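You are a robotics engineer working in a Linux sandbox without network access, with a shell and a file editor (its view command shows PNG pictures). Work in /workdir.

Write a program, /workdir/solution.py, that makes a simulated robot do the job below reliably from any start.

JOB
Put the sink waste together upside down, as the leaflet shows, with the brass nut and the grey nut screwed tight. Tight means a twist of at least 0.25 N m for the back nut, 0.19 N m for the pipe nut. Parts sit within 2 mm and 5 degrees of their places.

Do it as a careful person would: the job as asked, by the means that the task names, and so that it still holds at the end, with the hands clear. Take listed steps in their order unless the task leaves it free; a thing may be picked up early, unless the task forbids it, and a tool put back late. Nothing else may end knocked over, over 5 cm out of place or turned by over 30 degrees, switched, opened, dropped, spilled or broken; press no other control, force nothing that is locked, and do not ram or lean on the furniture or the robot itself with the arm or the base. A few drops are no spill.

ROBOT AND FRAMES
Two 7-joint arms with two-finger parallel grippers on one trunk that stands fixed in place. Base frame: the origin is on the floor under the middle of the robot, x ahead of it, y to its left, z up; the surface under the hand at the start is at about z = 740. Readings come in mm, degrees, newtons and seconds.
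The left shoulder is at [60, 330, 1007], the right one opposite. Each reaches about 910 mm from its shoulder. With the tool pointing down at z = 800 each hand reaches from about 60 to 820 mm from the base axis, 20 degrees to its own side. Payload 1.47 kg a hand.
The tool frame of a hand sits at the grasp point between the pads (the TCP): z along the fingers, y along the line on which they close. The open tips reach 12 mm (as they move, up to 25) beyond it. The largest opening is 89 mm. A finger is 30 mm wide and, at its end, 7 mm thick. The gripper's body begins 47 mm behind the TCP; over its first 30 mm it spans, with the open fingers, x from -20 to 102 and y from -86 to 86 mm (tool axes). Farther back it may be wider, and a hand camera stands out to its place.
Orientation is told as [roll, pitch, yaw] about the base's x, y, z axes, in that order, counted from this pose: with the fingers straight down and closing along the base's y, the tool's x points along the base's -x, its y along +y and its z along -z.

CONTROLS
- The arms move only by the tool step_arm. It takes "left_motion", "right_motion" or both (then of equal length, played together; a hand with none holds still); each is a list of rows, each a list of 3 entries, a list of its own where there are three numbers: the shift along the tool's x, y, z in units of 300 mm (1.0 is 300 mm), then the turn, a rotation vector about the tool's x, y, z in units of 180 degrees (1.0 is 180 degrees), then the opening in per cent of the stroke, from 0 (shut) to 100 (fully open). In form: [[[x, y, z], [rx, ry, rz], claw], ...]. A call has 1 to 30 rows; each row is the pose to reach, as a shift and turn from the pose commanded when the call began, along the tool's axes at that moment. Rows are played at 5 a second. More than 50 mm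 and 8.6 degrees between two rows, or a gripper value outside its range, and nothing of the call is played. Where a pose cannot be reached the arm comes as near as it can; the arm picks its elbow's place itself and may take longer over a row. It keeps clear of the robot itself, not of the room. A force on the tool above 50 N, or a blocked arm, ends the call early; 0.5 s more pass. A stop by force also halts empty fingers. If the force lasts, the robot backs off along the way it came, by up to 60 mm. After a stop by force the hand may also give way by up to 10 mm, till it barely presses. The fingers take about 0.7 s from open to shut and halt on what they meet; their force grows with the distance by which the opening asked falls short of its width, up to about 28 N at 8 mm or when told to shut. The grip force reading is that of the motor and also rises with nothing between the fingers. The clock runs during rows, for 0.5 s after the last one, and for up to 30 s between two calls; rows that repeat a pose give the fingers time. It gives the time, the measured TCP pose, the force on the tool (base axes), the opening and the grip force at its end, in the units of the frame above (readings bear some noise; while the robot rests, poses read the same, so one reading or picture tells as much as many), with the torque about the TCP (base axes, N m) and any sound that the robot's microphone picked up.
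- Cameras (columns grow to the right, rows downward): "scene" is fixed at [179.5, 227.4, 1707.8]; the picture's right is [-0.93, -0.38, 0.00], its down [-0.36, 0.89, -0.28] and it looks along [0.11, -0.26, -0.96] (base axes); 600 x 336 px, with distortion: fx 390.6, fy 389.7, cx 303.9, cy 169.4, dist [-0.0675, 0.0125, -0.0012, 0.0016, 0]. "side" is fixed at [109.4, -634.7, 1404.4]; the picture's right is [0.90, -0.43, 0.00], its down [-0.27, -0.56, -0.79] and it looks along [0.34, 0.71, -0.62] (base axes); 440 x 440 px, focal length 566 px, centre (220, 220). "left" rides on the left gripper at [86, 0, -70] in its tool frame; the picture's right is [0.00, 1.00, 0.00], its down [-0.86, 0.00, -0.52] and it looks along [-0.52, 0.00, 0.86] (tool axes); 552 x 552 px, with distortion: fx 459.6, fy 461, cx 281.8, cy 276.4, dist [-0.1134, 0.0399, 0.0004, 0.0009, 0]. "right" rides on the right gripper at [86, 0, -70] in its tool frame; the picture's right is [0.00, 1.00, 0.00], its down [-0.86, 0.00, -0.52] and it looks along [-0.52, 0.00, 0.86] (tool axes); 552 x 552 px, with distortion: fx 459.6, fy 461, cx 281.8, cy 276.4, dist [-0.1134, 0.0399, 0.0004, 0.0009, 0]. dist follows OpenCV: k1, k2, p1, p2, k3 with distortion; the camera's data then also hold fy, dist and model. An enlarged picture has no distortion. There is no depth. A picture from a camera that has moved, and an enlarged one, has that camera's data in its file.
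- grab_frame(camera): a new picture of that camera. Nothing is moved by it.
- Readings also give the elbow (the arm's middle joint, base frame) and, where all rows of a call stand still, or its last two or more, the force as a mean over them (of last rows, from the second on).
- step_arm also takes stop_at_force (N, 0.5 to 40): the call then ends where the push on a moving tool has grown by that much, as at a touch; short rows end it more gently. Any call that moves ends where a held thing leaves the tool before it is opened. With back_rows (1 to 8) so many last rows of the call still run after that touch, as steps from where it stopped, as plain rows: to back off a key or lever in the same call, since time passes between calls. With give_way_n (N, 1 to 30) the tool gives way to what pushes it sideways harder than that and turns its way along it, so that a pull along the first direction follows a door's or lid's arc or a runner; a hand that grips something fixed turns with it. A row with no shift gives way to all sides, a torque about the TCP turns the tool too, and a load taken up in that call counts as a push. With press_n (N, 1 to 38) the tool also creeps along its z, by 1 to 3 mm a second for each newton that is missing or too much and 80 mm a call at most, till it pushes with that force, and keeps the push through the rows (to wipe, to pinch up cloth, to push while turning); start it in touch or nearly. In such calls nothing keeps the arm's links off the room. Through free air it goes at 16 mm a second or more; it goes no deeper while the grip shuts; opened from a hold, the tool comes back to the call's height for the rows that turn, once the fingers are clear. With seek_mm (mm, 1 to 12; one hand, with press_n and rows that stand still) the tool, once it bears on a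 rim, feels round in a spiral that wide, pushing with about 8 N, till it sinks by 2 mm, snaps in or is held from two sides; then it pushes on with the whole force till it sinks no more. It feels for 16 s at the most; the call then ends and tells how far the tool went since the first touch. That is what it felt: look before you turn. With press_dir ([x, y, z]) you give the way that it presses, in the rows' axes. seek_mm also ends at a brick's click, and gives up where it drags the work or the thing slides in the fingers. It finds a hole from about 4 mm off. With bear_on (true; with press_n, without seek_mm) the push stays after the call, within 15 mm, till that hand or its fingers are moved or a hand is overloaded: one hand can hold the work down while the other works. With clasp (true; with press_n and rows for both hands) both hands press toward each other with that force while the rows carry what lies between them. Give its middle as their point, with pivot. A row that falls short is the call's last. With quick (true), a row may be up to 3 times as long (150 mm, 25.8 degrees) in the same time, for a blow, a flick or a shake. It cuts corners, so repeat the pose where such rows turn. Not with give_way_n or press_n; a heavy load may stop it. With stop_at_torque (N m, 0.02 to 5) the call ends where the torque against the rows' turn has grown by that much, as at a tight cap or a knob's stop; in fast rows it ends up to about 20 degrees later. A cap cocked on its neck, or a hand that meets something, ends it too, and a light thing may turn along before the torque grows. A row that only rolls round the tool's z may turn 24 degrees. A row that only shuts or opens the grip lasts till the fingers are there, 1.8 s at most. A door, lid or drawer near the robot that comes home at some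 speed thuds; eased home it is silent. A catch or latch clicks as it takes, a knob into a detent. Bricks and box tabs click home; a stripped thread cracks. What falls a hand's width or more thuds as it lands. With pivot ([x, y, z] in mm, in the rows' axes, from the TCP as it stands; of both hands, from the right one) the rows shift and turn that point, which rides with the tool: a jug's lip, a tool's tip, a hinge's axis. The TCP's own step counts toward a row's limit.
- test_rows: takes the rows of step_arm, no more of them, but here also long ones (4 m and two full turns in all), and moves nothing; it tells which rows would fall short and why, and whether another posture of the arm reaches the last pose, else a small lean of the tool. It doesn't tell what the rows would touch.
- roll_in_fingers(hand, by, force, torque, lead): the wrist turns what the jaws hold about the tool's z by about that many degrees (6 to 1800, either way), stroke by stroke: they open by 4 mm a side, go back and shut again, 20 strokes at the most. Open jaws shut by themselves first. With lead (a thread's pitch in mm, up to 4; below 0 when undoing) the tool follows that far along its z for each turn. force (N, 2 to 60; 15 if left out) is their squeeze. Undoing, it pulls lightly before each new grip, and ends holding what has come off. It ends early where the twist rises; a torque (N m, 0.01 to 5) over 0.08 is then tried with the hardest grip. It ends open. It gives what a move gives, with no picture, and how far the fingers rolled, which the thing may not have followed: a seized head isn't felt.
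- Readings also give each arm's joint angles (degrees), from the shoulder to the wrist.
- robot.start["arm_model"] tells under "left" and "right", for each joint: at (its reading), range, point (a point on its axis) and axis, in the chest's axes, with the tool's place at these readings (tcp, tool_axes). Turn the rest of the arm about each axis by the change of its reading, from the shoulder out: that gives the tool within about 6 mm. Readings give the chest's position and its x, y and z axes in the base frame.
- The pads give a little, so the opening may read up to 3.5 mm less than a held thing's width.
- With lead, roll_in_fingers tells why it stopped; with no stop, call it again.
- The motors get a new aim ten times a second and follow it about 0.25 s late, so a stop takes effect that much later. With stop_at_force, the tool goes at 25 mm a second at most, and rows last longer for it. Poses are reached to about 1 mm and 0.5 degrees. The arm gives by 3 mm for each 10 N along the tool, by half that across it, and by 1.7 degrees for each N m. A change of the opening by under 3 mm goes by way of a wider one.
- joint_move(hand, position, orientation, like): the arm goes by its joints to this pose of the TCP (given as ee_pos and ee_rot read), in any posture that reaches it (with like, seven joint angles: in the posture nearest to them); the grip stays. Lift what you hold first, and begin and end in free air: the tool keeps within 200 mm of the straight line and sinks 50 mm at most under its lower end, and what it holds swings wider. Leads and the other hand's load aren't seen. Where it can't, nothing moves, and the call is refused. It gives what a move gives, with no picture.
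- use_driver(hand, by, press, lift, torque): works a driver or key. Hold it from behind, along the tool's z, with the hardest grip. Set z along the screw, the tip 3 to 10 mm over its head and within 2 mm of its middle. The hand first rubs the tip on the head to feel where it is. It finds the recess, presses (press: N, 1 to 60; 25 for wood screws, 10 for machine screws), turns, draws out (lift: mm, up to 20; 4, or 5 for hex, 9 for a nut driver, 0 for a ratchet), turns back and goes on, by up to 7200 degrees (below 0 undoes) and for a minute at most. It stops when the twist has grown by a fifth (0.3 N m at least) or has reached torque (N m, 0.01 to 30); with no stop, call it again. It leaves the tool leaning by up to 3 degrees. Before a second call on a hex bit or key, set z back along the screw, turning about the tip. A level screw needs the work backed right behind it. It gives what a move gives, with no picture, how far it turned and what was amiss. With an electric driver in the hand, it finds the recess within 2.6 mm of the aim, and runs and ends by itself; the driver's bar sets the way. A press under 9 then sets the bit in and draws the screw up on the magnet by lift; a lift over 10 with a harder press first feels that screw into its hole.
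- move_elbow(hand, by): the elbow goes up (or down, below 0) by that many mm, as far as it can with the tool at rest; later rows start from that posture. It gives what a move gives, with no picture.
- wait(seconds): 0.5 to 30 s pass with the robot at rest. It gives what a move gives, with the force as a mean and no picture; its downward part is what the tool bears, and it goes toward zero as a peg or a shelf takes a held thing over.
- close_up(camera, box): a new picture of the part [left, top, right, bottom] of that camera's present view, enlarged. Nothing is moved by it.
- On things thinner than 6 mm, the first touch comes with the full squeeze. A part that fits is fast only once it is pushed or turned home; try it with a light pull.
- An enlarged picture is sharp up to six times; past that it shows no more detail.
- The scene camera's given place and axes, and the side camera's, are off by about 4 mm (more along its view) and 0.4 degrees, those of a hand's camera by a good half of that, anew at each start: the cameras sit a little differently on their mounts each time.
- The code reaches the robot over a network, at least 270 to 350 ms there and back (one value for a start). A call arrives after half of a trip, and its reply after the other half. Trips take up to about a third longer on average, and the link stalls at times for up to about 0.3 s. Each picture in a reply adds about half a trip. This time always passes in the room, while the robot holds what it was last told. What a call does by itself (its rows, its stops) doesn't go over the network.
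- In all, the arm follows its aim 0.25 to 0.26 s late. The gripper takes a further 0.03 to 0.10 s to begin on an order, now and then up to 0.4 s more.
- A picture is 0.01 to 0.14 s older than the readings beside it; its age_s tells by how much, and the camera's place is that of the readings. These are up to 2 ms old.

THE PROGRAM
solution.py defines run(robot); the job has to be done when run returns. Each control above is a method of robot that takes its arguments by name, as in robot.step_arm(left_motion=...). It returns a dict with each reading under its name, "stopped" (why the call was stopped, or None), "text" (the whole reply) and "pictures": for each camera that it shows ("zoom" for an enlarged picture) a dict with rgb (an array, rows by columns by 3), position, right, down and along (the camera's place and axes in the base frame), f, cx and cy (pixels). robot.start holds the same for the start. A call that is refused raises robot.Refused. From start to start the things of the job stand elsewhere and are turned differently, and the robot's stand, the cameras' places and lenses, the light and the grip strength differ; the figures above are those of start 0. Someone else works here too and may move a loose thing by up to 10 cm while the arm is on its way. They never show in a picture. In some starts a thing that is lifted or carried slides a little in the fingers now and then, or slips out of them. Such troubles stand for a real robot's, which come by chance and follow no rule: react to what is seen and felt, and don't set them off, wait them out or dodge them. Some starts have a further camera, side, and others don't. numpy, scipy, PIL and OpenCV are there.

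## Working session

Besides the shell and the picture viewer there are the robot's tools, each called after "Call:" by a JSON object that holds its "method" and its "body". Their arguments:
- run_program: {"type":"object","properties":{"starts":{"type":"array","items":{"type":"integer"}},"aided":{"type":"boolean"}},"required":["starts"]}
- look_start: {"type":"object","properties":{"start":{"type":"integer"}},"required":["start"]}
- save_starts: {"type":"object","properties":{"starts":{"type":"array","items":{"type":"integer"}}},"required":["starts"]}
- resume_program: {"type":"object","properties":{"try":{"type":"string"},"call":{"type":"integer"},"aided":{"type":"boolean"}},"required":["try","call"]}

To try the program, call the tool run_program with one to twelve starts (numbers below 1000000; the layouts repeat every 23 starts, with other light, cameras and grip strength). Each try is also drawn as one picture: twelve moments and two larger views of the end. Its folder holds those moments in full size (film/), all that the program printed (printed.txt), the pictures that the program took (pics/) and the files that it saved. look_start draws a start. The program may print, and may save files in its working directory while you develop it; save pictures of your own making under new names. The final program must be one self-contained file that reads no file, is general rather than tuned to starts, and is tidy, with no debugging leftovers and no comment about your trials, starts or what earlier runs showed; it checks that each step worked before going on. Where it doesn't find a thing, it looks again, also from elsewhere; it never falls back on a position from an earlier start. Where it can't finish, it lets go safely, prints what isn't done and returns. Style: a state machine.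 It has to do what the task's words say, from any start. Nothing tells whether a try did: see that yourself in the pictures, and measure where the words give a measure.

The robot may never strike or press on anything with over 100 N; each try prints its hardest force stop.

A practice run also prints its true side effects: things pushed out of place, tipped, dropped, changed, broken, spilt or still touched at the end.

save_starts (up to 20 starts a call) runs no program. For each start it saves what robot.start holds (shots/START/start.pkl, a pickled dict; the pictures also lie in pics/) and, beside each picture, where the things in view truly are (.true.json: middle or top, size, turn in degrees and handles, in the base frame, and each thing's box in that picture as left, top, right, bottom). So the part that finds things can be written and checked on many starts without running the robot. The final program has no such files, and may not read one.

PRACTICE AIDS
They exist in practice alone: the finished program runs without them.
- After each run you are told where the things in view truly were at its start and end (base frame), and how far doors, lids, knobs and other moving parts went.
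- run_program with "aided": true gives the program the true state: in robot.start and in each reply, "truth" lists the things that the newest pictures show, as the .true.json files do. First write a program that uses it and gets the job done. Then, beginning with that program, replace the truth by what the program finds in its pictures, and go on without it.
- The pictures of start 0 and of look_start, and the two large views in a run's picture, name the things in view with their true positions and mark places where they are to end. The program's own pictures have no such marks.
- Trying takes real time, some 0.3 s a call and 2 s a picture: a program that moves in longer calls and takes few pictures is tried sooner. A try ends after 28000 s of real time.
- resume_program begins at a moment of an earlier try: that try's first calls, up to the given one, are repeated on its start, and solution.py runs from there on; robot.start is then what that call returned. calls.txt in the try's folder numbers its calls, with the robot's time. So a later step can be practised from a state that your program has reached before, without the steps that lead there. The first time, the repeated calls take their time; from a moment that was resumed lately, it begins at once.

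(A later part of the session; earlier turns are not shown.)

```bash
cd /workdir; for s in 71 76 79 82 73 74 90; do echo == $s; grep -E "REL|VARIANT|Setback" runs/026_start$s/printed.txt | cut -c1-220; done
```

```text
== 71
VARIANT 16 {'quick': True}
    REL start back nut (-121.0, [381.0, -14.0, 767.0]) -135.0 rel -14.0 {'tail pipe': -109.0, 'back nut': -121.0, 'parts board': -90.0}
    REL grip thr 0.2 reached True turned 3 back nut (-124.0, [382.0, -12.0, 767.0]) -137.0 rel -13.0 {'tail pipe': -109.0, 'back nut': -124.0, 'parts board': -90.0}
    REL grip thr 0.3 reached True turned 5 back nut (-130.0, [382.0, -13.0, 767.0]) -142.0 rel -12.0 {'tail pipe': -109.0, 'back nut': -130.0, 'parts board': -90.0}
    REL grip thr 0.4 reached True turned 9 back nut (-140.0, [382.0, -13.0, 767.0]) -151.0 rel -11.0 {'tail pipe': -109.0, 'back nut': -140.0, 'parts board': -90.0}
    REL grip thr 0.55 reached False turned 45 back nut (-144.0, [372.0, -19.0, 767.0]) -152.0 rel -8.0 {'tail pipe': -109.0, 'back nut': -144.0, 'parts board': -90.0}
Setback: the back nut is not to be seen on the stack
    REL start back nut (161.0, [372.0, -21.0, 767.0]) 153.0 rel -8.0 {'tail pipe': -109.0, 'back nut': 161.0, 'parts board': -90.0}
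    REL grip thr 0.2 reached True turned 3 back nut (158.0, [371.0, -19.0, 767.0]) 150.0 rel -8.0 {'tail pipe': -109.0, 'back nut': 158.0, 'parts board': -90.0}
    REL grip thr 0.3 reached True turned 5 back nut (155.0, [370.0, -20.0, 767.0]) 148.0 rel -7.0 {'tail pipe': -109.0, 'back nut': 155.0, 'parts board': -90.0}
    REL grip thr 0.4 reached True turned 9 back nut (148.0, [371.0, -19.0, 767.0]) 141.0 rel -7.0 {'tail pipe': -109.0, 'back nut': 148.0, 'parts board': -90.0}
    REL grip thr 0.55 reached False turned 44 back nut (145.0, [363.0, -26.0, 767.0]) 138.0 rel -7.0 {'tail pipe': -109.0, 'back nut': 145.0, 'parts board': -90.0}
Setback: the back nut is not to be seen on the stack
    REL start back nut (-81.0, [362.0, -26.0, 767.0]) -88.0 rel -7.0 {'tail pipe': -109.0, 'back nut': -81.0, 'parts board': -90.0}
    REL grip thr 0.2 reached True turned 1 back nut (-84.0, [362.0, -26.0, 767.0]) -90.0 rel -6.0 {'tail pipe': -109.0, 'back nut': -84.0, 'parts board': -90.0}
    REL grip thr 0.3 reached True turned 6 back nut (-89.0, [363.0, -27.0, 767.0]) -96.0 rel -7.0 {'tail pipe': -109.0, 'back nut': -89.0, 'parts board': -90.0}
    REL grip thr 0.4 reached True turned 9 back nut (-97.0, [362.0, -27.0, 767.0]) -104.0 rel -7.0 {'tail pipe': -109.0, 'back nut': -97.0, 'parts board': -90.0}
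    REL grip thr 0.55 reached False turned 8 back nut (-105.0, [362.0, -27.0, 767.0]) -112.0 rel -7.0 {'tail pipe': -109.0, 'back nut': -105.0, 'parts board': -90.0}
    REL start pipe nut (97.0, [363.0, -24.0, 804.0]) -130.0 rel 133.0 {'tail pipe': -160.0, 'back nut': -124.0, 'parts board': -90.0}
    REL grip thr 0.16 reached False turned 44 pipe nut (52.0, [364.0, -24.0, 804.0]) -131.0 rel 177.0 {'tail pipe': -160.0, 'back nut': -124.0, 'parts board': -90.0}
    REL start pipe nut (133.0, [367.0, -25.0, 802.0]) -147.0 rel 80.0 {'tail pipe': -176.0, 'back nut': -141.0, 'parts board': -90.0}
    REL grip thr 0.16 reached False turned 45 pipe nut (89.0, [366.0, -27.0, 802.0]) -147.0 rel 124.0 {'tail pipe': -176.0, 'back nut': -141.0, 'parts board': -90.0}
    REL start pipe nut (-94.0, [364.0, -25.0, 801.0]) -154.0 rel -60.0 {'tail pipe': 179.0, 'back nut': -148.0, 'parts board': -90.0}
    REL grip thr 0.16 reached False turned 45 pipe nut (-139.0, [364.0, -25.0, 800.0]) -155.0 rel -16.0 {'tail pipe': 178.0, 'back nut': -149.0, 'parts board': -90.0}
    REL start pipe nut (-143.0, [365.0, -25.0, 798.0]) -177.0 rel -34.0 {'tail pipe': 157.0, 'back nut': -171.0, 'parts board': -90.0}
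    REL grip thr 0.16 reached False turned 45 pipe nut (172.0, [365.0, -25.0, 798.0]) -177.0 rel 11.0 {'tail pipe': 157.0, 'back nut': -171.0, 'parts board': -90.0}
    REL start pipe nut (171.0, [365.0, -24.0, 798.0]) -168.0 rel 21.0 {'tail pipe': 166.0, 'back nut': -162.0, 'parts board': -90.0}
    REL grip thr 0.16 reached False turned 45 pipe nut (125.0, [365.0, -25.0, 797.0]) -169.0 rel 66.0 {'tail pipe': 165.0, 'back nut': -162.0, 'parts board': -90.0}
    REL start pipe nut (-53.0, [368.0, -25.0, 796.0]) 173.0 rel -134.0 {'tail pipe': 150.0, 'back nut': 179.0, 'parts board': -90.0}
    REL grip thr 0.16 reached True turned 1 pipe nut (-54.0, [367.0, -25.0, 796.0]) 173.0 rel -133.0 {'tail pipe': 150.0, 'back nut': 179.0, 'parts board': -90.0}
    REL grip thr 0.23 reached True turned 4 pipe nut (-58.0, [367.0, -25.0, 796.0]) 171.0 rel -131.0 {'tail pipe': 148.0, 'back nut': 177.0, 'parts board': -90.0}
    REL grip thr 0.3 reached True turned 9 pipe nut (-67.0, [368.0, -25.0, 796.0]) 166.0 rel -127.0 {'tail pipe': 143.0, 'back nut': 172.0, 'parts board': -90.0}
    REL top thr 0.3 reached True turned 5 pipe nut (-70.0, [365.0, -25.0, 796.0]) 166.0 rel -124.0 {'tail pipe': 144.0, 'back nut': 173.0, 'parts board': -90.0}
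    REL top thr 0.42 reached True turned 9 pipe nut (-74.0, [365.0, -26.0, 796.0]) 167.0 rel -119.0 {'tail pipe': 146.0, 'back nut': 173.0, 'parts board': -90.0}
== 76
VARIANT 16 {'quick': True}
    REL start back nut (179.0, [431.0, 42.0, 777.0]) -90.0 rel 91.0 {'tail pipe': 95.0, 'back nut': 179.0, 'parts board': -90.0}
    REL grip thr 0.2 reached False turned 45 back nut (178.0, [427.0, 37.0, 777.0]) -81.0 rel 101.0 {'tail pipe': 95.0, 'back nut': 178.0, 'parts board': -90.0}
Setback: the fingers did not hold the back nut
Setback: the right hand was stopped on its way
    REL start back nut (152.0, [427.0, 36.0, 767.0]) -117.0 rel 91.0 {'tail pipe': 95.0, 'back nut': 152.0, 'parts board': -90.0}
    REL grip thr 0.2 reached True turned 6 back nut (145.0, [427.0, 38.0, 767.0]) -122.0 rel 93.0 {'tail pipe': 95.0, 'back nut': 145.0, 'parts board': -90.0}
    REL grip thr 0.3 reached True turned 8 back nut (138.0, [427.0, 37.0, 767.0]) -128.0 rel 94.0 {'tail pipe': 95.0, 'back nut': 138.0, 'parts board': -90.0}
    REL grip thr 0.4 reached False turned 0 back nut (138.0, [426.0, 36.0, 767.0]) -128.0 rel 94.0 {'tail pipe': 95.0, 'back nut': 138.0, 'parts board': -90.0}
    REL grip thr 0.55 reached False turned 44 back nut (139.0, [417.0, 30.0, 767.0]) -123.0 rel 98.0 {'tail pipe': 95.0, 'back nut': 139.0, 'parts board': -90.0}
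Setback: the back nut is not to be seen on the stack
    REL start back nut (-51.0, [417.0, 29.0, 767.0]) 48.0 rel 99.0 {'tail pipe': 95.0, 'back nut': -51.0, 'parts board': -90.0}
    REL grip thr 0.2 reached True turned 1 back nut (-50.0, [416.0, 28.0, 767.0]) 48.0 rel 98.0 {'tail pipe': 95.0, 'back nut': -50.0, 'parts board': -90.0}
    REL grip thr 0.3 reached True turned 1 back nut (-49.0, [417.0, 29.0, 767.0]) 49.0 rel 98.0 {'tail pipe': 95.0, 'back nut': -49.0, 'parts board': -90.0}
    REL grip thr 0.4 reached True turned 6 back nut (-53.0, [416.0, 30.0, 767.0]) 45.0 rel 98.0 {'tail pipe': 95.0, 'back nut': -53.0, 'parts board': -90.0}
    REL grip thr 0.55 reached False turned 44 back nut (-53.0, [406.0, 23.0, 767.0]) 46.0 rel 99.0 {'tail pipe': 95.0, 'back nut': -53.0, 'parts board': -90.0}
Setback: the right hand was stopped on its way
    REL start pipe nut (119.0, [407.0, 23.0, 805.0]) 36.0 rel -83.0 {'tail pipe': 116.0, 'back nut': -63.0, 'parts board': -90.0}
    REL grip thr 0.16 reached False turned 44 pipe nut (76.0, [407.0, 22.0, 805.0]) 36.0 rel -40.0 {'tail pipe': 116.0, 'back nut': -64.0, 'parts board': -90.0}
    REL start pipe nut (29.0, [407.0, 22.0, 802.0]) 11.0 rel -18.0 {'tail pipe': 91.0, 'back nut': -88.0, 'parts board': -90.0}
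    REL grip thr 0.16 reached False turned 44 pipe nut (-14.0, [407.0, 22.0, 802.0]) 11.0 rel 25.0 {'tail pipe': 91.0, 'back nut': -88.0, 'parts board': -90.0}
    REL start pipe nut (41.0, [406.0, 21.0, 800.0]) -7.0 rel -48.0 {'tail pipe': 73.0, 'back nut': -107.0, 'parts board': -90.0}
    REL grip thr 0.16 reached False turned 44 pipe nut (-5.0, [406.0, 21.0, 800.0]) -8.0 rel -3.0 {'tail pipe': 72.0, 'back nut': -107.0, 'parts board': -90.0}
    REL start pipe nut (-9.0, [407.0, 21.0, 800.0]) 0.0 rel 9.0 {'tail pipe': 80.0, 'back nut': -100.0, 'parts board': -90.0}
    REL grip thr 0.16 reached False turned 45 pipe nut (-56.0, [406.0, 21.0, 799.0]) -1.0 rel 55.0 {'tail pipe': 79.0, 'back nut': -101.0, 'parts board': -90.0}
    REL start pipe nut (-102.0, [406.0, 21.0, 797.0]) -47.0 rel 55.0 {'tail pipe': 34.0, 'back nut': -146.0, 'parts board': -90.0}
    REL grip thr 0.16 reached False turned 45 pipe nut (-147.0, [406.0, 21.0, 797.0]) -47.0 rel 100.0 {'tail pipe': 34.0, 'back nut': -146.0, 'parts board': -90.0}
    REL start pipe nut (111.0, [406.0, 22.0, 796.0]) -78.0 rel 171.0 {'tail pipe': 3.0, 'back nut': -177.0, 'parts board': -90.0}
    REL grip thr 0.16 reached True turned 3 pipe nut (108.0, [408.0, 22.0, 796.0]) -78.0 rel 174.0 {'tail pipe': 4.0, 'back nut': -177.0, 'parts board': -90.0}
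    REL grip thr 0.23 reached True turned 5 pipe nut (103.0, [408.0, 21.0, 796.0]) -79.0 rel 178.0 {'tail pipe': 2.0, 'back nut': -179.0, 'parts board': -90.0}
    REL grip thr 0.3 reached True turned 7 pipe nut (96.0, [408.0, 22.0, 796.0]) -82.0 rel -178.0 {'tail pipe': -1.0, 'back nut': 178.0, 'parts board': -90.0}
    REL top thr 0.3 reached True turned 3 pipe nut (94.0, [408.0, 22.0, 796.0]) -82.0 rel -176.0 {'tail pipe': 0.0, 'back nut': 178.0, 'parts board': -90.0}
    REL top thr 0.42 reached True turned 14 pipe nut (87.0, [408.0, 22.0, 796.0]) -82.0 rel -169.0 {'tail pipe': 1.0, 'back nut': 179.0, 'parts board': -90.0}
== 79
VARIANT 8.4 {}
    REL start back nut (84.0, [430.0, -9.0, 777.0]) -90.0 rel -174.0 {'tail pipe': -87.0, 'back nut': 84.0, 'parts board': -90.0}
    REL grip thr 0.2 reached False turned 45 back nut (79.0, [424.0, -11.0, 777.0]) -87.0 rel -166.0 {'tail pipe': -87.0, 'back nut': 79.0, 'parts board': -90.0}
Setback: the fingers did not hold the back nut
Setback: the right hand was stopped on its way
    REL start back nut (58.0, [419.0, -10.0, 767.0]) -117.0 rel -175.0 {'tail pipe': -87.0, 'back nut': 58.0, 'parts board': -90.0}
    REL grip thr 0.2 reached True turned 6 back nut (53.0, [418.0, -10.0, 767.0]) -120.0 rel -173.0 {'tail pipe': -87.0, 'back nut': 53.0, 'parts board': -90.0}
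    REL grip thr 0.3 reached True turned 9 back nut (45.0, [419.0, -10.0, 767.0]) -127.0 rel -172.0 {'tail pipe': -87.0, 'back nut': 45.0, 'parts board': -90.0}
    REL grip thr 0.4 reached True turned 8 back nut (37.0, [420.0, -11.0, 767.0]) -134.0 rel -171.0 {'tail pipe': -87.0, 'back nut': 37.0, 'parts board': -90.0}
    REL grip thr 0.55 reached False turned -0 back nut (37.0, [418.0, -11.0, 767.0]) -134.0 rel -171.0 {'tail pipe': -87.0, 'back nut': 37.0, 'parts board': -90.0}
    REL start pipe nut (121.0, [418.0, -13.0, 796.0]) 178.0 rel 57.0 {'tail pipe': -137.0, 'back nut': -12.0, 'parts board': -90.0}
    REL grip thr 0.16 reached True turned 7 pipe nut (114.0, [419.0, -13.0, 796.0]) 175.0 rel 61.0 {'tail pipe': -140.0, 'back nut': -15.0, 'parts board': -90.0}
    REL grip thr 0.23 reached True turned 6 pipe nut (107.0, [420.0, -14.0, 796.0]) 169.0 rel 62.0 {'tail pipe': -146.0, 'back nut': -20.0, 'parts board': -90.0}
    REL grip thr 0.3 reached True turned 34 pipe nut (77.0, [418.0, -14.0, 796.0]) 145.0 rel 68.0 {'tail pipe': -171.0, 'back nut': -45.0, 'parts board': -90.0}
    REL top thr 0.3 reached True turned 18 pipe nut (73.0, [421.0, -16.0, 796.0]) 143.0 rel 70.0 {'tail pipe': -172.0, 'back nut': -46.0, 'parts board': -90.0}
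    REL top thr 0.42 reached False turned 44 pipe nut (85.0, [421.0, -5.0, 796.0]) 155.0 rel 70.0 {'tail pipe': -161.0, 'back nut': -35.0, 'parts board': -90.0}
== 82
VARIANT 16 {'quick': True}
    REL start back nut (-133.0, [381.0, -9.0, 767.0]) -104.0 rel 29.0 {'tail pipe': -144.0, 'back nut': -133.0, 'parts board': -90.0}
    REL grip thr 0.2 reached True turned 3 back nut (-135.0, [380.0, -10.0, 767.0]) -103.0 rel 32.0 {'tail pipe': -144.0, 'back nut': -135.0, 'parts board': -90.0}
    REL grip thr 0.3 reached True turned 5 back nut (-137.0, [380.0, -8.0, 767.0]) -104.0 rel 33.0 {'tail pipe': -144.0, 'back nut': -137.0, 'parts board': -90.0}
    REL grip thr 0.4 reached True turned 9 back nut (-145.0, [380.0, -9.0, 767.0]) -111.0 rel 34.0 {'tail pipe': -144.0, 'back nut': -145.0, 'parts board': -90.0}
    REL grip thr 0.55 reached False turned 44 back nut (-151.0, [371.0, -14.0, 767.0]) -114.0 rel 37.0 {'tail pipe': -144.0, 'back nut': -151.0, 'parts board': -90.0}
Setback: the back nut is not to be seen on the stack
    REL start back nut (136.0, [369.0, -13.0, 767.0]) 172.0 rel 36.0 {'tail pipe': -144.0, 'back nut': 136.0, 'parts board': -90.0}
    REL grip thr 0.2 reached True turned 3 back nut (136.0, [370.0, -15.0, 767.0]) 172.0 rel 36.0 {'tail pipe': -144.0, 'back nut': 136.0, 'parts board': -90.0}
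    REL grip thr 0.3 reached True turned 7 back nut (131.0, [371.0, -14.0, 767.0]) 168.0 rel 37.0 {'tail pipe': -144.0, 'back nut': 131.0, 'parts board': -90.0}
    REL grip thr 0.4 reached True turned 10 back nut (122.0, [370.0, -14.0, 767.0]) 159.0 rel 37.0 {'tail pipe': -144.0, 'back nut': 122.0, 'parts board': -90.0}
    REL grip thr 0.55 reached False turned 44 back nut (111.0, [358.0, -18.0, 767.0]) 148.0 rel 37.0 {'tail pipe': -144.0, 'back nut': 111.0, 'parts board': -90.0}
Setback: the back nut is not to be seen on the stack
    REL start back nut (35.0, [359.0, -17.0, 767.0]) 73.0 rel 38.0 {'tail pipe': -144.0, 'back nut': 35.0, 'parts board': -90.0}
    REL grip thr 0.2 reached True turned 2 back nut (32.0, [358.0, -16.0, 767.0]) 70.0 rel 38.0 {'tail pipe': -144.0, 'back nut': 32.0, 'parts board': -90.0}
    REL grip thr 0.3 reached True turned 6 back nut (28.0, [358.0, -18.0, 767.0]) 66.0 rel 38.0 {'tail pipe': -144.0, 'back nut': 28.0, 'parts board': -90.0}
    REL grip thr 0.4 reached True turned 8 back nut (23.0, [359.0, -17.0, 767.0]) 61.0 rel 38.0 {'tail pipe': -144.0, 'back nut': 23.0, 'parts board': -90.0}
    REL grip thr 0.55 reached False turned 21 back nut (4.0, [358.0, -17.0, 767.0]) 42.0 rel 38.0 {'tail pipe': -144.0, 'back nut': 4.0, 'parts board': -90.0}
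    REL start pipe nut (25.0, [357.0, -17.0, 805.0]) 42.0 rel 17.0 {'tail pipe': -145.0, 'back nut': 4.0, 'parts board': -90.0}
    REL grip thr 0.16 reached False turned 45 pipe nut (-20.0, [359.0, -18.0, 805.0]) 42.0 rel 62.0 {'tail pipe': -146.0, 'back nut': 4.0, 'parts board': -90.0}
    REL start pipe nut (29.0, [356.0, -15.0, 797.0]) -108.0 rel -137.0 {'tail pipe': 64.0, 'back nut': -146.0, 'parts board': -90.0}
    REL grip thr 0.16 reached False turned 45 pipe nut (-16.0, [359.0, -17.0, 797.0]) -108.0 rel -92.0 {'tail pipe': 64.0, 'back nut': -146.0, 'parts board': -90.0}
    REL start pipe nut (-92.0, [355.0, -17.0, 797.0]) -162.0 rel -70.0 {'tail pipe': 9.0, 'back nut': 160.0, 'parts board': -90.0}
    REL grip thr 0.16 reached False turned 45 pipe nut (-136.0, [358.0, -18.0, 797.0]) -163.0 rel -27.0 {'tail pipe': 9.0, 'back nut': 159.0, 'parts board': -90.0}
    REL start pipe nut (-162.0, [356.0, -20.0, 797.0]) 176.0 rel -22.0 {'tail pipe': -13.0, 'back nut': 138.0, 'parts board': -90.0}
    REL grip thr 0.16 reached True turned 29 pipe nut (173.0, [358.0, -20.0, 796.0]) 177.0 rel 4.0 {'tail pipe': -12.0, 'back nut': 139.0, 'parts board': -90.0}
< truncated lines 114-145 >
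... 0.2 reached True turned 2 back nut (24.0, [342.0, -34.0, 767.0]) 17.0 rel -7.0 {'tail pipe': 4.0, 'back nut': 24.0, 'parts board': -90.0}
    REL grip thr 0.3 reached True turned 9 back nut (13.0, [341.0, -34.0, 767.0]) 6.0 rel -7.0 {'tail pipe': 4.0, 'back nut': 13.0, 'parts board': -90.0}
    REL grip thr 0.4 reached True turned 25 back nut (-11.0, [340.0, -33.0, 767.0]) -17.0 rel -6.0 {'tail pipe': 4.0, 'back nut': -11.0, 'parts board': -90.0}
    REL grip thr 0.55 reached False turned 44 back nut (-18.0, [328.0, -42.0, 767.0]) -24.0 rel -6.0 {'tail pipe': 4.0, 'back nut': -18.0, 'parts board': -90.0}
Setback: the back nut is not to be seen on the stack
    REL start back nut (-19.0, [328.0, -43.0, 767.0]) -25.0 rel -6.0 {'tail pipe': 4.0, 'back nut': -19.0, 'parts board': -90.0}
    REL grip thr 0.2 reached False turned 1 back nut (-19.0, [329.0, -42.0, 767.0]) -25.0 rel -6.0 {'tail pipe': 4.0, 'back nut': -19.0, 'parts board': -90.0}
    REL start back nut (-22.0, [328.0, -43.0, 767.0]) -28.0 rel -6.0 {'tail pipe': 4.0, 'back nut': -22.0, 'parts board': -90.0}
    REL grip thr 0.2 reached True turned 3 back nut (-23.0, [328.0, -44.0, 767.0]) -29.0 rel -6.0 {'tail pipe': 4.0, 'back nut': -23.0, 'parts board': -90.0}
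    REL grip thr 0.3 reached True turned 6 back nut (-27.0, [328.0, -43.0, 767.0]) -33.0 rel -6.0 {'tail pipe': 4.0, 'back nut': -27.0, 'parts board': -90.0}
    REL grip thr 0.4 reached True turned 10 back nut (-36.0, [329.0, -43.0, 767.0]) -41.0 rel -5.0 {'tail pipe': 4.0, 'back nut': -36.0, 'parts board': -90.0}
    REL grip thr 0.55 reached False turned 44 back nut (-50.0, [315.0, -47.0, 767.0]) -55.0 rel -5.0 {'tail pipe': 4.0, 'back nut': -50.0, 'parts board': -90.0}
Setback: the back nut is not to be seen on the stack
    REL start back nut (-125.0, [314.0, -47.0, 767.0]) -130.0 rel -5.0 {'tail pipe': 4.0, 'back nut': -125.0, 'parts board': -90.0}
    REL grip thr 0.2 reached True turned 0 back nut (-124.0, [315.0, -48.0, 767.0]) -130.0 rel -6.0 {'tail pipe': 4.0, 'back nut': -124.0, 'parts board': -90.0}
    REL grip thr 0.3 reached True turned 4 back nut (-128.0, [315.0, -47.0, 767.0]) -133.0 rel -5.0 {'tail pipe': 4.0, 'back nut': -128.0, 'parts board': -90.0}
    REL grip thr 0.4 reached True turned 11 back nut (-137.0, [316.0, -46.0, 767.0]) -142.0 rel -5.0 {'tail pipe': 4.0, 'back nut': -137.0, 'parts board': -90.0}
    REL grip thr 0.55 reached False turned 44 back nut (-148.0, [312.0, -50.0, 767.0]) -153.0 rel -5.0 {'tail pipe': 4.0, 'back nut': -148.0, 'parts board': -90.0}
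Setback: there is no way to take the collar seal
Setback: the collar seal is not on the stack
== 74
VARIANT 8.4 {}
    REL start back nut (14.0, [381.0, -10.0, 767.0]) -95.0 rel -109.0 {'tail pipe': -88.0, 'back nut': 14.0, 'parts board': -90.0}
    REL grip thr 0.2 reached True turned 4 back nut (10.0, [382.0, -9.0, 767.0]) -96.0 rel -106.0 {'tail pipe': -88.0, 'back nut': 10.0, 'parts board': -90.0}
    REL grip thr 0.3 reached True turned 5 back nut (4.0, [382.0, -10.0, 767.0]) -101.0 rel -105.0 {'tail pipe': -88.0, 'back nut': 4.0, 'parts board': -90.0}
    REL grip thr 0.4 reached True turned 7 back nut (-3.0, [382.0, -10.0, 767.0]) -106.0 rel -103.0 {'tail pipe': -88.0, 'back nut': -3.0, 'parts board': -90.0}
    REL grip thr 0.55 reached False turned 44 back nut (-2.0, [370.0, -14.0, 767.0]) -103.0 rel -101.0 {'tail pipe': -88.0, 'back nut': -2.0, 'parts board': -90.0}
Setback: the back nut is not to be seen on the stack
    REL start back nut (133.0, [369.0, -14.0, 767.0]) 33.0 rel -100.0 {'tail pipe': -88.0, 'back nut': 133.0, 'parts board': -90.0}
    REL grip thr 0.2 reached True turned 2 back nut (130.0, [368.0, -16.0, 767.0]) 29.0 rel -101.0 {'tail pipe': -88.0, 'back nut': 130.0, 'parts board': -90.0}
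    REL grip thr 0.3 reached True turned 4 back nut (124.0, [369.0, -15.0, 767.0]) 24.0 rel -100.0 {'tail pipe': -88.0, 'back nut': 124.0, 'parts board': -90.0}
    REL grip thr 0.4 reached True turned 14 back nut (112.0, [368.0, -14.0, 767.0]) 12.0 rel -100.0 {'tail pipe': -88.0, 'back nut': 112.0, 'parts board': -90.0}
    REL grip thr 0.55 reached False turned 45 back nut (104.0, [358.0, -21.0, 767.0]) 4.0 rel -100.0 {'tail pipe': -88.0, 'back nut': 104.0, 'parts board': -90.0}
Setback: the back nut is not to be seen on the stack
    REL start back nut (-4.0, [356.0, -21.0, 767.0]) -103.0 rel -99.0 {'tail pipe': -88.0, 'back nut': -4.0, 'parts board': -90.0}
    REL grip thr 0.2 reached True turned 3 back nut (-8.0, [358.0, -21.0, 767.0]) -107.0 rel -99.0 {'tail pipe': -88.0, 'back nut': -8.0, 'parts board': -90.0}
    REL grip thr 0.3 reached True turned 6 back nut (-12.0, [358.0, -22.0, 767.0]) -111.0 rel -99.0 {'tail pipe': -88.0, 'back nut': -12.0, 'parts board': -90.0}
    REL grip thr 0.4 reached True turned 8 back nut (-18.0, [358.0, -22.0, 767.0]) -117.0 rel -99.0 {'tail pipe': -88.0, 'back nut': -18.0, 'parts board': -90.0}
    REL grip thr 0.55 reached False turned 44 back nut (-23.0, [348.0, -28.0, 767.0]) -121.0 rel -98.0 {'tail pipe': -88.0, 'back nut': -23.0, 'parts board': -90.0}
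Setback: the back nut is not to be seen on the stack
    REL start back nut (-23.0, [348.0, -28.0, 767.0]) -121.0 rel -98.0 {'tail pipe': -88.0, 'back nut': -23.0, 'parts board': -90.0}
    REL grip thr 0.2 reached True turned 1 back nut (-25.0, [347.0, -28.0, 767.0]) -123.0 rel -98.0 {'tail pipe': -88.0, 'back nut': -25.0, 'parts board': -90.0}
    REL grip thr 0.3 reached True turned 9 back nut (-33.0, [347.0, -28.0, 767.0]) -131.0 rel -98.0 {'tail pipe': -88.0, 'back nut': -33.0, 'parts board': -90.0}
    REL grip thr 0.4 reached True turned 11 back nut (-39.0, [345.0, -29.0, 767.0]) -137.0 rel -98.0 {'tail pipe': -88.0, 'back nut': -39.0, 'parts board': -90.0}
    REL grip thr 0.55 reached False turned 44 back nut (-51.0, [335.0, -36.0, 767.0]) -149.0 rel -98.0 {'tail pipe': -88.0, 'back nut': -51.0, 'parts board': -90.0}
Setback: the back nut is not to be seen on the stack
    REL start back nut (-167.0, [335.0, -35.0, 767.0]) 95.0 rel -98.0 {'tail pipe': -88.0, 'back nut': -167.0, 'parts board': -90.0}
    REL grip thr 0.2 reached True turned 3 back nut (-169.0, [334.0, -35.0, 767.0]) 93.0 rel -98.0 {'tail pipe': -88.0, 'back nut': -169.0, 'parts board': -90.0}
    REL grip thr 0.3 reached True turned 2 back nut (-169.0, [333.0, -35.0, 767.0]) 93.0 rel -98.0 {'tail pipe': -88.0, 'back nut': -169.0, 'parts board': -90.0}
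    REL grip thr 0.4 reached True turned 12 back nut (-178.0, [333.0, -35.0, 767.0]) 84.0 rel -98.0 {'tail pipe': -88.0, 'back nut': -178.0, 'parts board': -90.0}
    REL grip thr 0.55 reached False turned 44 back nut (158.0, [317.0, -38.0, 767.0]) 61.0 rel -97.0 {'tail pipe': -88.0, 'back nut': 158.0, 'parts board': -90.0}
Setback: the back nut is not to be seen on the stack
    REL start back nut (157.0, [317.0, -40.0, 767.0]) 60.0 rel -97.0 {'tail pipe': -88.0, 'back nut': 157.0, 'parts board': -90.0}
    REL grip thr 0.2 reached True turned -0 back nut (157.0, [317.0, -40.0, 767.0]) 60.0 rel -97.0 {'tail pipe': -88.0, 'back nut': 157.0, 'parts board': -90.0}
    REL grip thr 0.3 reached True turned 3 back nut (155.0, [316.0, -40.0, 767.0]) 58.0 rel -97.0 {'tail pipe': -88.0, 'back nut': 155.0, 'parts board': -90.0}
    REL grip thr 0.4 reached True turned 7 back nut (147.0, [317.0, -40.0, 767.0]) 51.0 rel -96.0 {'tail pipe': -88.0, 'back nut': 147.0, 'parts board': -90.0}
    REL grip thr 0.55 reached False turned 45 back nut (123.0, [314.0, -43.0, 767.0]) 27.0 rel -96.0 {'tail pipe': -88.0, 'back nut': 123.0, 'parts board': -90.0}
    REL start back nut (88.0, [313.0, -44.0, 767.0]) -8.0 rel -96.0 {'tail pipe': -88.0, 'back nut': 88.0, 'parts board': -90.0}
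    REL grip thr 0.2 reached True turned 3 back nut (88.0, [312.0, -44.0, 767.0]) -8.0 rel -96.0 {'tail pipe': -88.0, 'back nut': 88.0, 'parts board': -90.0}
    REL grip thr 0.3 reached False turned 5 back nut (86.0, [312.0, -43.0, 767.0]) -10.0 rel -96.0 {'tail pipe': -88.0, 'back nut': 86.0, 'parts board': -90.0}
    REL grip thr 0.4 reached True turned 18 back nut (73.0, [312.0, -43.0, 767.0]) -24.0 rel -97.0 {'tail pipe': -88.0, 'back nut': 73.0, 'parts board': -90.0}
    REL grip thr 0.55 reached False turned 44 back nut (47.0, [296.0, -49.0, 767.0]) -49.0 rel -96.0 {'tail pipe': -88.0, 'back nut': 47.0, 'parts board': -90.0}
Setback: the back nut is not to be seen on the stack
    REL start back nut (3.0, [297.0, -48.0, 767.0]) -93.0 rel -96.0 {'tail pipe': -88.0, 'back nut': 3.0, 'parts board': -90.0}
    REL grip thr 0.2 reached True turned 2 back nut (2.0, [295.0, -49.0, 767.0]) -94.0 rel -96.0 {'tail pipe': -88.0, 'back nut': 2.0, 'parts board': -90.0}
    REL grip thr 0.3 reached True turned 2 back nut (1.0, [297.0, -49.0, 767.0]) -95.0 rel -96.0 {'tail pipe': -88.0, 'back nut': 1.0, 'parts board': -90.0}
    REL grip thr 0.4 reached True turned 9 back nut (-7.0, [296.0, -50.0, 767.0]) -103.0 rel -96.0 {'tail pipe': -88.0, 'back nut': -7.0, 'parts board': -90.0}
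    REL grip thr 0.55 reached False turned 44 back nut (-57.0, [294.0, -51.0, 767.0]) -153.0 rel -96.0 {'tail pipe': -88.0, 'back nut': -57.0, 'parts board': -90.0}
== 90
VARIANT 16 {'quick': True}
    REL start back nut (94.0, [480.0, -10.0, 777.0]) -90.0 rel 176.0 {'tail pipe': -153.0, 'back nut': 94.0, 'parts board': -90.0}
    REL grip thr 0.2 reached False turned 45 back nut (85.0, [475.0, -1.0, 777.0]) -82.0 rel -167.0 {'tail pipe': -153.0, 'back nut': 85.0, 'parts board': -90.0}
Setback: the fingers did not hold the back nut
Setback: the left hand was stopped on its way
    REL start back nut (65.0, [475.0, 3.0, 767.0]) -119.0 rel 176.0 {'tail pipe': -153.0, 'back nut': 65.0, 'parts board': -90.0}
    REL grip thr 0.2 reached True turned 4 back nut (60.0, [476.0, 4.0, 767.0]) -123.0 rel 177.0 {'tail pipe': -153.0, 'back nut': 60.0, 'parts board': -90.0}
    REL grip thr 0.3 reached True turned 6 back nut (53.0, [474.0, 3.0, 767.0]) -128.0 rel 179.0 {'tail pipe': -153.0, 'back nut': 53.0, 'parts board': -90.0}
    REL grip thr 0.4 reached True turned 18 back nut (37.0, [475.0, 3.0, 767.0]) -142.0 rel -179.0 {'tail pipe': -153.0, 'back nut': 37.0, 'parts board': -90.0}
    REL grip thr 0.55 reached False turned 45 back nut (33.0, [468.0, 13.0, 767.0]) -145.0 rel -178.0 {'tail pipe': -153.0, 'back nut': 33.0, 'parts board': -90.0}
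Setback: the back nut is not to be seen on the stack
    REL start back nut (14.0, [467.0, 15.0, 767.0]) -163.0 rel -177.0 {'tail pipe': -153.0, 'back nut': 14.0, 'parts board': -90.0}
    REL grip thr 0.2 reached True turned 1 back nut (11.0, [467.0, 15.0, 767.0]) -166.0 rel -177.0 {'tail pipe': -153.0, 'back nut': 11.0, 'parts board': -90.0}
    REL grip thr 0.3 reached True turned 8 back nut (3.0, [468.0, 14.0, 767.0]) -174.0 rel -177.0 {'tail pipe': -153.0, 'back nut': 3.0, 'parts board': -90.0}
    REL grip thr 0.4 reached True turned 15 back nut (-11.0, [467.0, 15.0, 767.0]) 172.0 rel -177.0 {'tail pipe': -153.0, 'back nut': -11.0, 'parts board': -90.0}
    REL grip thr 0.55 reached False turned 45 back nut (-13.0, [460.0, 25.0, 767.0]) 171.0 rel -176.0 {'tail pipe': -153.0, 'back nut': -13.0, 'parts board': -90.0}
Setback: the back nut is not to be seen on the stack
    REL start back nut (77.0, [460.0, 25.0, 767.0]) -99.0 rel -176.0 {'tail pipe': -153.0, 'back nut': 77.0, 'parts board': -90.0}
    REL grip thr 0.2 reached True turned 3 back nut (76.0, [460.0, 24.0, 767.0]) -100.0 rel -176.0 {'tail pipe': -153.0, 'back nut': 76.0, 'parts board': -90.0}
    REL grip thr 0.3 reached True turned 5 back nut (72.0, [459.0, 24.0, 767.0]) -104.0 rel -176.0 {'tail pipe': -153.0, 'back nut': 72.0, 'parts board': -90.0}
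    REL grip thr 0.4 reached True turned 10 back nut (62.0, [458.0, 24.0, 767.0]) -114.0 rel -176.0 {'tail pipe': -153.0, 'back nut': 62.0, 'parts board': -90.0}
    REL grip thr 0.55 reached False turned 45 back nut (58.0, [452.0, 33.0, 767.0]) -117.0 rel -175.0 {'tail pipe': -153.0, 'back nut': 58.0, 'parts board': -90.0}
Setback: the back nut is not to be seen on the stack
    REL start back nut (147.0, [452.0, 34.0, 767.0]) -28.0 rel -175.0 {'tail pipe': -153.0, 'back nut': 147.0, 'parts board': -90.0}
    REL grip thr 0.2 reached True turned 3 back nut (143.0, [452.0, 34.0, 767.0]) -32.0 rel -175.0 {'tail pipe': -153.0, 'back nut': 143.0, 'parts board': -90.0}
    REL grip thr 0.3 reached True turned 8 back nut (135.0, [453.0, 33.0, 767.0]) -40.0 rel -175.0 {'tail pipe': -153.0, 'back nut': 135.0, 'parts board': -90.0}
    REL grip thr 0.4 reached True turned 9 back nut (127.0, [452.0, 33.0, 767.0]) -48.0 rel -175.0 {'tail pipe': -153.0, 'back nut': 127.0, 'parts board': -90.0}
    REL grip thr 0.55 reached False turned 44 back nut (127.0, [446.0, 41.0, 767.0]) -47.0 rel -174.0 {'tail pipe': -153.0, 'back nut': 127.0, 'parts board': -90.0}
Setback: the back nut is not to be seen on the stack
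    REL start back nut (-128.0, [445.0, 43.0, 767.0]) 58.0 rel -174.0 {'tail pipe': -153.0, 'back nut': -128.0, 'parts board': -90.0}
    REL grip thr 0.2 reached True turned 1 back nut (-130.0, [445.0, 43.0, 767.0]) 56.0 rel -174.0 {'tail pipe': -153.0, 'back nut': -130.0, 'parts board': -90.0}
    REL grip thr 0.3 reached True turned 6 back nut (-137.0, [445.0, 42.0, 767.0]) 49.0 rel -174.0 {'tail pipe': -153.0, 'back nut': -137.0, 'parts board': -90.0}
    REL grip thr 0.4 reached True turned 12 back nut (-147.0, [445.0, 42.0, 767.0]) 39.0 rel -174.0 {'tail pipe': -153.0, 'back nut': -147.0, 'parts board': -90.0}
    REL grip thr 0.55 reached False turned 44 back nut (-148.0, [437.0, 49.0, 767.0]) 39.0 rel -173.0 {'tail pipe': -153.0, 'back nut': -148.0, 'parts board': -90.0}
Setback: the back nut is not to be seen on the stack
    REL start back nut (-16.0, [437.0, 50.0, 767.0]) 170.0 rel -174.0 {'tail pipe': -153.0, 'back nut': -16.0, 'parts board': -90.0}
    REL grip thr 0.2 reached True turned 1 back nut (-17.0, [435.0, 51.0, 767.0]) 169.0 rel -174.0 {'tail pipe': -153.0, 'back nut': -17.0, 'parts board': -90.0}
    REL grip thr 0.3 reached True turned 5 back nut (-23.0, [434.0, 51.0, 767.0]) 164.0 rel -173.0 {'tail pipe': -153.0, 'back nut': -23.0, 'parts board': -90.0}
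    REL grip thr 0.4 reached False turned -0 back nut (-23.0, [435.0, 50.0, 767.0]) 163.0 rel -174.0 {'tail pipe': -153.0, 'back nut': -23.0, 'parts board': -90.0}
    REL grip thr 0.55 reached False turned 41 back nut (-65.0, [435.0, 51.0, 767.0]) 122.0 rel -173.0 {'tail pipe': -153.0, 'back nut': -65.0, 'parts board': -90.0}
    REL start pipe nut (101.0, [435.0, 47.0, 805.0]) 116.0 rel 15.0 {'tail pipe': -138.0, 'back nut': -70.0, 'parts board': -90.0}
    REL grip thr 0.16 reached False turned 45 pipe nut (55.0, [435.0, 46.0, 805.0]) 116.0 rel 61.0 {'tail pipe': -139.0, 'back nut': -71.0, 'parts board': -90.0}
```

```bash
cd /workdir; grep -E "^STATE|Setback" runs/026_start71/printed.txt | cut -c1-120
```

```text
STATE clear_view None t0.0 cpu1
STATE find_waste None t3.0 cpu1
STATE calibrate None t5.5 cpu3
STATE calibrate None t35.3 cpu7
STATE find_leaflet None t64.6 cpu11
STATE survey None t73.2 cpu12
STATE approach rubber washer t133.6 cpu51
STATE grasp rubber washer t146.2 cpu53
STATE align rubber washer t151.9 cpu53
STATE insert rubber washer t155.5 cpu54
STATE check rubber washer t169.1 cpu54
STATE approach fibre washer t171.9 cpu55
STATE grasp fibre washer t189.3 cpu57
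STATE align fibre washer t195.2 cpu57
STATE insert fibre washer t200.2 cpu58
STATE check fibre washer t209.0 cpu58
STATE approach back nut t213.1 cpu59
STATE grasp back nut t223.7 cpu61
STATE align back nut t230.4 cpu61
STATE insert back nut t233.2 cpu62
STATE check back nut t241.5 cpu62
STATE reach_nut back nut t244.2 cpu63
STATE screw back nut t254.4 cpu64
STATE ladder back nut 320.6
STATE check back nut t355.4 cpu64
STATE check_nut back nut t362.0 cpu65
Setback: the back nut is not to be seen on the stack
STATE recover back nut t362.0 cpu65
STATE find_stack back nut t362.0 cpu65
STATE check back nut t365.4 cpu67
STATE check_nut back nut t372.6 cpu67
STATE reach_nut back nut t372.6 cpu68
STATE screw back nut t381.8 cpu68
STATE ladder back nut 387.9
STATE check back nut t421.9 cpu69
STATE check_nut back nut t426.8 cpu69
Setback: the back nut is not to be seen on the stack
STATE recover back nut t426.8 cpu69
STATE find_stack back nut t426.8 cpu69
STATE check back nut t431.5 cpu71
STATE check_nut back nut t437.0 cpu71
STATE reach_nut back nut t437.0 cpu72
STATE screw back nut t447.7 cpu73
STATE ladder back nut 461.2
STATE check back nut t491.7 cpu73
STATE check_nut back nut t495.9 cpu73
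STATE approach collar seal t495.9 cpu74
STATE approach collar seal t514.2 cpu79
STATE grasp collar seal t529.8 cpu82
STATE align collar seal t535.9 cpu82
STATE insert collar seal t540.8 cpu83
STATE check collar seal t565.7 cpu83
STATE approach tail pipe t571.7 cpu83
STATE grasp tail pipe t585.1 cpu85
STATE align tail pipe t592.5 cpu85
STATE insert tail pipe t599.0 cpu87
STATE check tail pipe t610.1 cpu87
STATE approach pipe nut t616.9 cpu87
STATE grasp pipe nut t630.0 cpu90
STATE align pipe nut t636.6 cpu90
STATE insert pipe nut t640.2 cpu91
STATE check pipe nut t653.9 cpu91
STATE reach_nut pipe nut t656.8 cpu92
STATE screw pipe nut t675.2 cpu93
STATE ladder pipe nut 697.3
STATE screw pipe nut t709.0 cpu93
STATE ladder pipe nut 731.8
STATE screw pipe nut t743.1 cpu93
STATE ladder pipe nut 759.8
STATE screw pipe nut t771.0 cpu93
STATE ladder pipe nut 800.5
STATE screw pipe nut t811.6 cpu93
STATE ladder pipe nut 816.1
STATE screw pipe nut t827.2 cpu93
STATE ladder pipe nut 843.7
STATE check pipe nut t890.1 cpu94
STATE check_nut pipe nut t896.8 cpu94
STATE approach trap nut t896.8 cpu94
STATE grasp trap nut t911.9 cpu101
STATE align trap nut t918.3 cpu101
STATE insert trap nut t922.4 cpu102
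STATE check trap nut t936.2 cpu102
STATE approach cone seal t939.6 cpu103
STATE grasp cone seal t957.2 cpu105
STATE align cone seal t963.3 cpu105
STATE insert cone seal t967.6 cpu106
STATE check cone seal t978.8 cpu106
STATE finish cone seal t982.0 cpu106
```

```bash
cd /workdir; short(){ sed -E "s/\['the joints allow[^]]*\]//; s/'stops so far[^']*'//; s/'The joints allow[^']*'//; s/'[^']*joints allow a turn[^']*'//" | cut -c1-330; }; awk '/STATE reach_nut back/{f=1} f{print} /STATE recover/{if(f)exit}' runs/026_start71/printed.txt | short
```

```text
STATE reach_nut back nut t244.2 cpu63
      r step_11 t249.4 [381.8, -14.1, 843.9] [0.0, -0.1, -29.9] F [-0.08, 0.08, -0.22] T [0.01, 0.02, 0.0] g 77.7 0.0 q [42, 6, 2, 130, 0, 42, -105]  ["right joints allow a turn about the tool's z of: [280.0, -70.0]"] 
    SEE v43 sink waste 0.72 [381.2 -13.8 771.3] tilt 0.0 err [ 0.2 -0.8  0.3] tilt 0
      r step_4 t251.8 [380.8, -13.6, 828.0] [0.0, -0.1, -29.9] F [0.4, 0.1, 0.9] T [0.0, 0.01, 0.04] g 77.7 0.1 q [41, 8, 2, 131, 0, 39, -104]  ["right joints allow a turn about the tool's z of: [290.0, -70.0]"] 
      r step_9 t254.4 [381.5, -14.6, 795.2] [-0.1, 0.2, -30.2] F [0.2, 0.3, -0.1] T [0.01, -0.02, 0.01] g 77.7 0.1 q [41, 13, 2, 132, 0, 34, -104]  ["right joints allow a turn about the tool's z of: [320.0, -70.0]"] {'stop_at_force': 6}
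STATE screw back nut t254.4 cpu64
      r step_19 t259.3 [383.0, -12.1, 791.9] [-0.2, -0.2, 90.4] F [-0.9, 1.7, 6.1] T [0.09, 0.01, 0.06] g 61.9 27.8 q [79, 16, -34, 131, 16, 35, 122]  ["right joints allow a turn about the tool's z of: [80.0, -350.0]"] {'stop_at_torque': 0.1}
      r step_19 t264.1 [381.3, -13.7, 792.1] [0.0, 0.3, -29.8] F [0.1, 0.1, -0.1] T [-0.03, 0.02, 0.02] g 78.7 0.1 q [42, 13, 1, 132, 0, 34, -105]  ["right joints allow a turn about the tool's z of: [320.0, -70.0]"] 
      r step_19 t269.2 [382.5, -13.8, 789.9] [0.0, -0.1, 89.9] F [-1.0, -3.1, 10.6] T [-0.08, 0.07, 0.04] g 61.2 26.8 q [82, 17, -37, 131, 19, 35, 120]  ["right joints allow a turn about the tool's z of: [80.0, -350.0]"] {'stop_at_torque': 0.1}
      r step_20 t274.7 [381.1, -14.4, 790.9] [-0.2, 0.2, -30.0] F [-0.5, -0.2, -0.9] T [-0.01, 0.01, 0.0] g 77.9 0.2 q [44, 13, 0, 132, 0, 34, -105]  ["right joints allow a turn about the tool's z of: [320.0, -70.0]"] 
      r step_19 t280.1 [381.8, -12.9, 788.5] [0.0, -0.1, 90.1] F [-0.1, -2.5, 8.2] T [-0.1, 0.1, 0.03] g 60.9 27.0 q [85, 18, -39, 131, 20, 35, 119]  ["right joints allow a turn about the tool's z of: [80.0, -350.0]"] {'stop_at_torque': 0.1}
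      r step_19 t285.0 [381.6, -13.6, 789.2] [-0.1, -0.2, -30.1] F [0.2, -0.2, -0.4] T [0.0, -0.02, 0.02] g 77.5 0.1 q [48, 14, -3, 132, 1, 33, -106]  ["right joints allow a turn about the tool's z of: [320.0, -70.0]"] 
      r step_19 t290.2 [383.6, -12.8, 786.9] [-0.1, -0.2, 89.9] F [2.2, -0.9, 6.5] T [0.05, 0.03, 0.05] g 61.9 27.7 q [86, 19, -41, 131, 22, 35, 118]  ["right joints allow a turn about the tool's z of: [80.0, -350.0]"] {'stop_at_torque': 0.1}
      r step_20 t295.3 [381.2, -14.1, 787.3] [-0.2, 0.0, -29.9] F [0.2, -0.1, 0.6] T [-0.01, -0.04, 0.01] g 78.3 0.1 q [48, 14, -3, 132, 1, 33, -106]  ["right joints allow a turn about the tool's z of: [320.0, -70.0]"] 
      r step_19 t300.3 [383.6, -12.0, 785.4] [0.0, -0.2, 89.8] F [-1.8, -0.4, 7.4] T [-0.11, 0.12, 0.03] g 61.0 27.2 q [89, 20, -44, 131, 25, 36, 116]  ["right joints allow a turn about the tool's z of: [80.0, -350.0]"] {'stop_at_torque': 0.1}
      r step_20 t305.4 [381.9, -14.1, 785.8] [-0.2, -0.1, -30.1] F [-0.5, 0.7, -0.4] T [0.01, 0.02, 0.01] g 77.8 0.1 q [49, 14, -4, 132, 1, 33, -106]  ["right joints allow a turn about the tool's z of: [320.0, -70.0]"] 
      r step_19 t310.4 [383.7, -12.7, 784.0] [-0.1, -0.1, 90.2] F [2.1, 0.0, 5.2] T [-0.05, 0.09, 0.0] g 61.1 28.0 q [91, 21, -46, 131, 27, 36, 114]  ["right joints allow a turn about the tool's z of: [80.0, -310.0]"] {'stop_at_torque': 0.1}
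      r step_19 t315.3 [381.3, -14.9, 785.0] [-0.1, 0.1, -29.9] F [0.2, 0.1, -0.2] T [-0.01, 0.0, 0.0] g 77.7 0.1 q [53, 14, -8, 132, 4, 33, -108]  ["right joints allow a turn about the tool's z of: [320.0, -70.0]"] 
      r step_19 t318.1 [382.0, -12.1, 783.7] [0.2, 0.0, -76.1] F [-0.5, -0.5, 1.1] T [0.02, -0.07, -0.01] g 62.1 28.3 q [58, 15, -13, 132, 6, 32, -63] stopped in row 7 (right hand): the torque grew by the amount asked; the commanded pose is now the measured one ["right joints allow a turn about the tool's z of: [280.0, -120.0]"]
      r step_7 t320.6 [380.9, -13.7, 784.8] [0.2, -0.2, -29.9] F [-0.6, 0.4, 0.6] T [-0.01, -0.03, -0.01] g 78.4 0.1 q [50, 14, -5, 133, 2, 32, -107]  ["right joints allow a turn about the tool's z of: [320.0, -70.0]"] 
STATE ladder back nut 320.6
    REL start back nut (-121.0, [381.0, -14.0, 767.0]) -135.0 rel -14.0 {'tail pipe': -109.0, 'back nut': -121.0, 'parts board': -90.0}
      r step_3 t323.3 [380.9, -13.7, 785.0] [0.2, -0.2, -30.0] F [-0.07, -0.12, 0.09] T [-0.04, -0.01, 0.0] g 62.1 28.0 q [50, 14, -5, 133, 2, 32, -107]  ["right joints allow a turn about the tool's z of: [320.0, -70.0]"] 
      r step_22 t325.9 [384.6, -10.5, 783.7] [0.0, -0.3, -33.4] F [0.7, -0.6, 1.0] T [-0.06, 0.03, 0.03] g 62.1 27.9 q [50, 15, -5, 131, 2, 32, -103] stopped in row 9 (right hand): the torque grew by the amount asked; the commanded pose is now the measured one ["right joints allow a turn about the tool's z of: [320.0, -80.0]"] {
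      r step_5 t327.9 [381.7, -13.4, 784.3] [0.4, 0.2, -30.0] F [-0.1, 0.2, 0.0] T [0.02, -0.02, 0.0] g 78.3 0.0 q [49, 14, -4, 132, 2, 32, -107]  ["right joints allow a turn about the tool's z of: [320.0, -70.0]"] 
    REL grip thr 0.2 reached True turned 3 back nut (-124.0, [382.0, -12.0, 767.0]) -137.0 rel -13.0 {'tail pipe': -109.0, 'back nut': -124.0, 'parts board': -90.0}
      r step_3 t330.3 [381.2, -13.4, 784.5] [0.4, 0.2, -30.0] F [-0.09, -0.23, 1.15] T [0.09, -0.09, 0.02] g 61.6 28.0 q [49, 14, -4, 133, 2, 32, -107]  ["right joints allow a turn about the tool's z of: [320.0, -70.0]"] 
      r step_22 t333.1 [385.4, -10.6, 783.6] [0.1, -0.2, -35.1] F [0.2, 0.5, -1.0] T [-0.03, 0.02, 0.02] g 61.6 28.2 q [49, 15, -5, 131, 2, 32, -102] stopped in row 9 (right hand): the torque grew by the amount asked; the commanded pose is now the measured one ["right joints allow a turn about the tool's z of: [320.0, -80.0]"] {
      r step_5 t335.1 [381.3, -13.6, 785.7] [0.0, -0.2, -30.0] F [0.3, 0.5, 0.5] T [0.01, 0.02, 0.03] g 77.8 0.0 q [49, 14, -4, 132, 1, 32, -106]  ["right joints allow a turn about the tool's z of: [320.0, -70.0]"] 
    REL grip thr 0.3 reached True turned 5 back nut (-130.0, [382.0, -13.0, 767.0]) -142.0 rel -12.0 {'tail pipe': -109.0, 'back nut': -130.0, 'parts board': -90.0}
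      r step_3 t337.8 [381.5, -13.6, 785.7] [0.0, -0.2, -30.1] F [-0.17, 0.09, 0.28] T [-0.08, 0.03, 0.0] g 60.8 27.4 q [49, 14, -4, 132, 1, 32, -106]  ["right joints allow a turn about the tool's z of: [320.0, -70.0]"] 
      r step_22 t341.0 [388.5, -10.1, 783.9] [0.1, -0.1, -39.2] F [0.4, -0.2, 0.9] T [-0.08, 0.01, -0.02] g 60.8 28.8 q [49, 15, -5, 131, 2, 33, -98] stopped in row 10 (right hand): the torque grew by the amount asked; the commanded pose is now the measured one ["right joints allow a turn about the tool's z of: [310.0, -120.0]"]
      r step_5 t343.1 [380.4, -13.1, 784.5] [0.1, -0.2, -29.7] F [0.0, -0.7, -0.4] T [-0.01, 0.0, 0.01] g 77.2 0.0 q [48, 14, -3, 132, 1, 32, -106]  ["right joints allow a turn about the tool's z of: [320.0, -110.0]"] 
    REL grip thr 0.4 reached True turned 9 back nut (-140.0, [382.0, -13.0, 767.0]) -151.0 rel -11.0 {'tail pipe': -109.0, 'back nut': -140.0, 'parts board': -90.0}
      r step_3 t345.2 [380.6, -13.1, 784.7] [0.1, -0.2, -29.8] F [-0.15, 0.12, 0.3] T [0.07, -0.05, 0.02] g 61.8 28.4 q [48, 14, -3, 132, 1, 32, -106]  ["right joints allow a turn about the tool's z of: [320.0, -110.0]"] 
      r step_22 t352.9 [388.9, -9.5, 783.6] [0.2, 0.2, -74.5] F [3.4, -5.6, 31.8] T [-0.28, 0.33, 0.38] g 61.8 27.8 q [54, 16, -9, 131, 5, 32, -64]  ["right joints allow a turn about the tool's z of: [280.0, -160.0]"] {'press_n': 34.0, 'stop_at_torque': 0.55}
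      r step_7 t355.4 [375.5, -16.0, 769.8] [0.5, -0.1, -30.7] F [2.2, -0.5, 7.0] T [0.14, -0.1, -0.04] g 81.0 5.4 q [45, 15, 0, 134, 0, 29, -104]  ["right joints allow a turn about the tool's z of: [320.0, -110.0]"] 
    REL grip thr 0.55 reached False turned 45 back nut (-144.0, [372.0, -19.0, 767.0]) -152.0 rel -8.0 {'tail pipe': -109.0, 'back nut': -144.0, 'parts board': -90.0}
STATE check back nut t355.4 cpu64
      r step_8 t358.9 [363.0, -10.3, 848.5] [-0.2, -0.2, -30.5] F [-0.19, 0.07, 0.4] T [-0.04, -0.03, -0.02] g 88.7 0.0 q [45, 4, 0, 132, 0, 42, -102]  ["right joints allow a turn about the tool's z of: [280.0, -70.0]"] 
      r step_4 t360.6 [369.7, -10.1, 867.9] [-0.2, -0.2, -30.5] F [0.2, -0.24, -0.14] T [0.01, -0.02, 0.0] g 88.7 0.1 q [45, 3, 0, 130, 0, 46, -103]  ["right joints allow a turn about the tool's z of: [280.0, -70.0]"] 
      r step_3 t362.0 [369.4, -7.8, 869.1] [-0.2, -0.2, -30.5] F [-0.11, 0.22, -0.11] T [0.0, -0.01, -0.01] g 88.7 0.0 q [45, 3, 0, 130, 0, 46, -103]  ["right joints allow a turn about the tool's z of: [280.0, -70.0]"] 
STATE check_nut back nut t362.0 cpu65
    SEE v44 back nut 0.24 [380.1 -16.6 768.3] tilt 0.0 err [9.1 3.4 1.3] tilt 0
Setback: the back nut is not to be seen on the stack
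STATE recover back nut t362.0 cpu65
```

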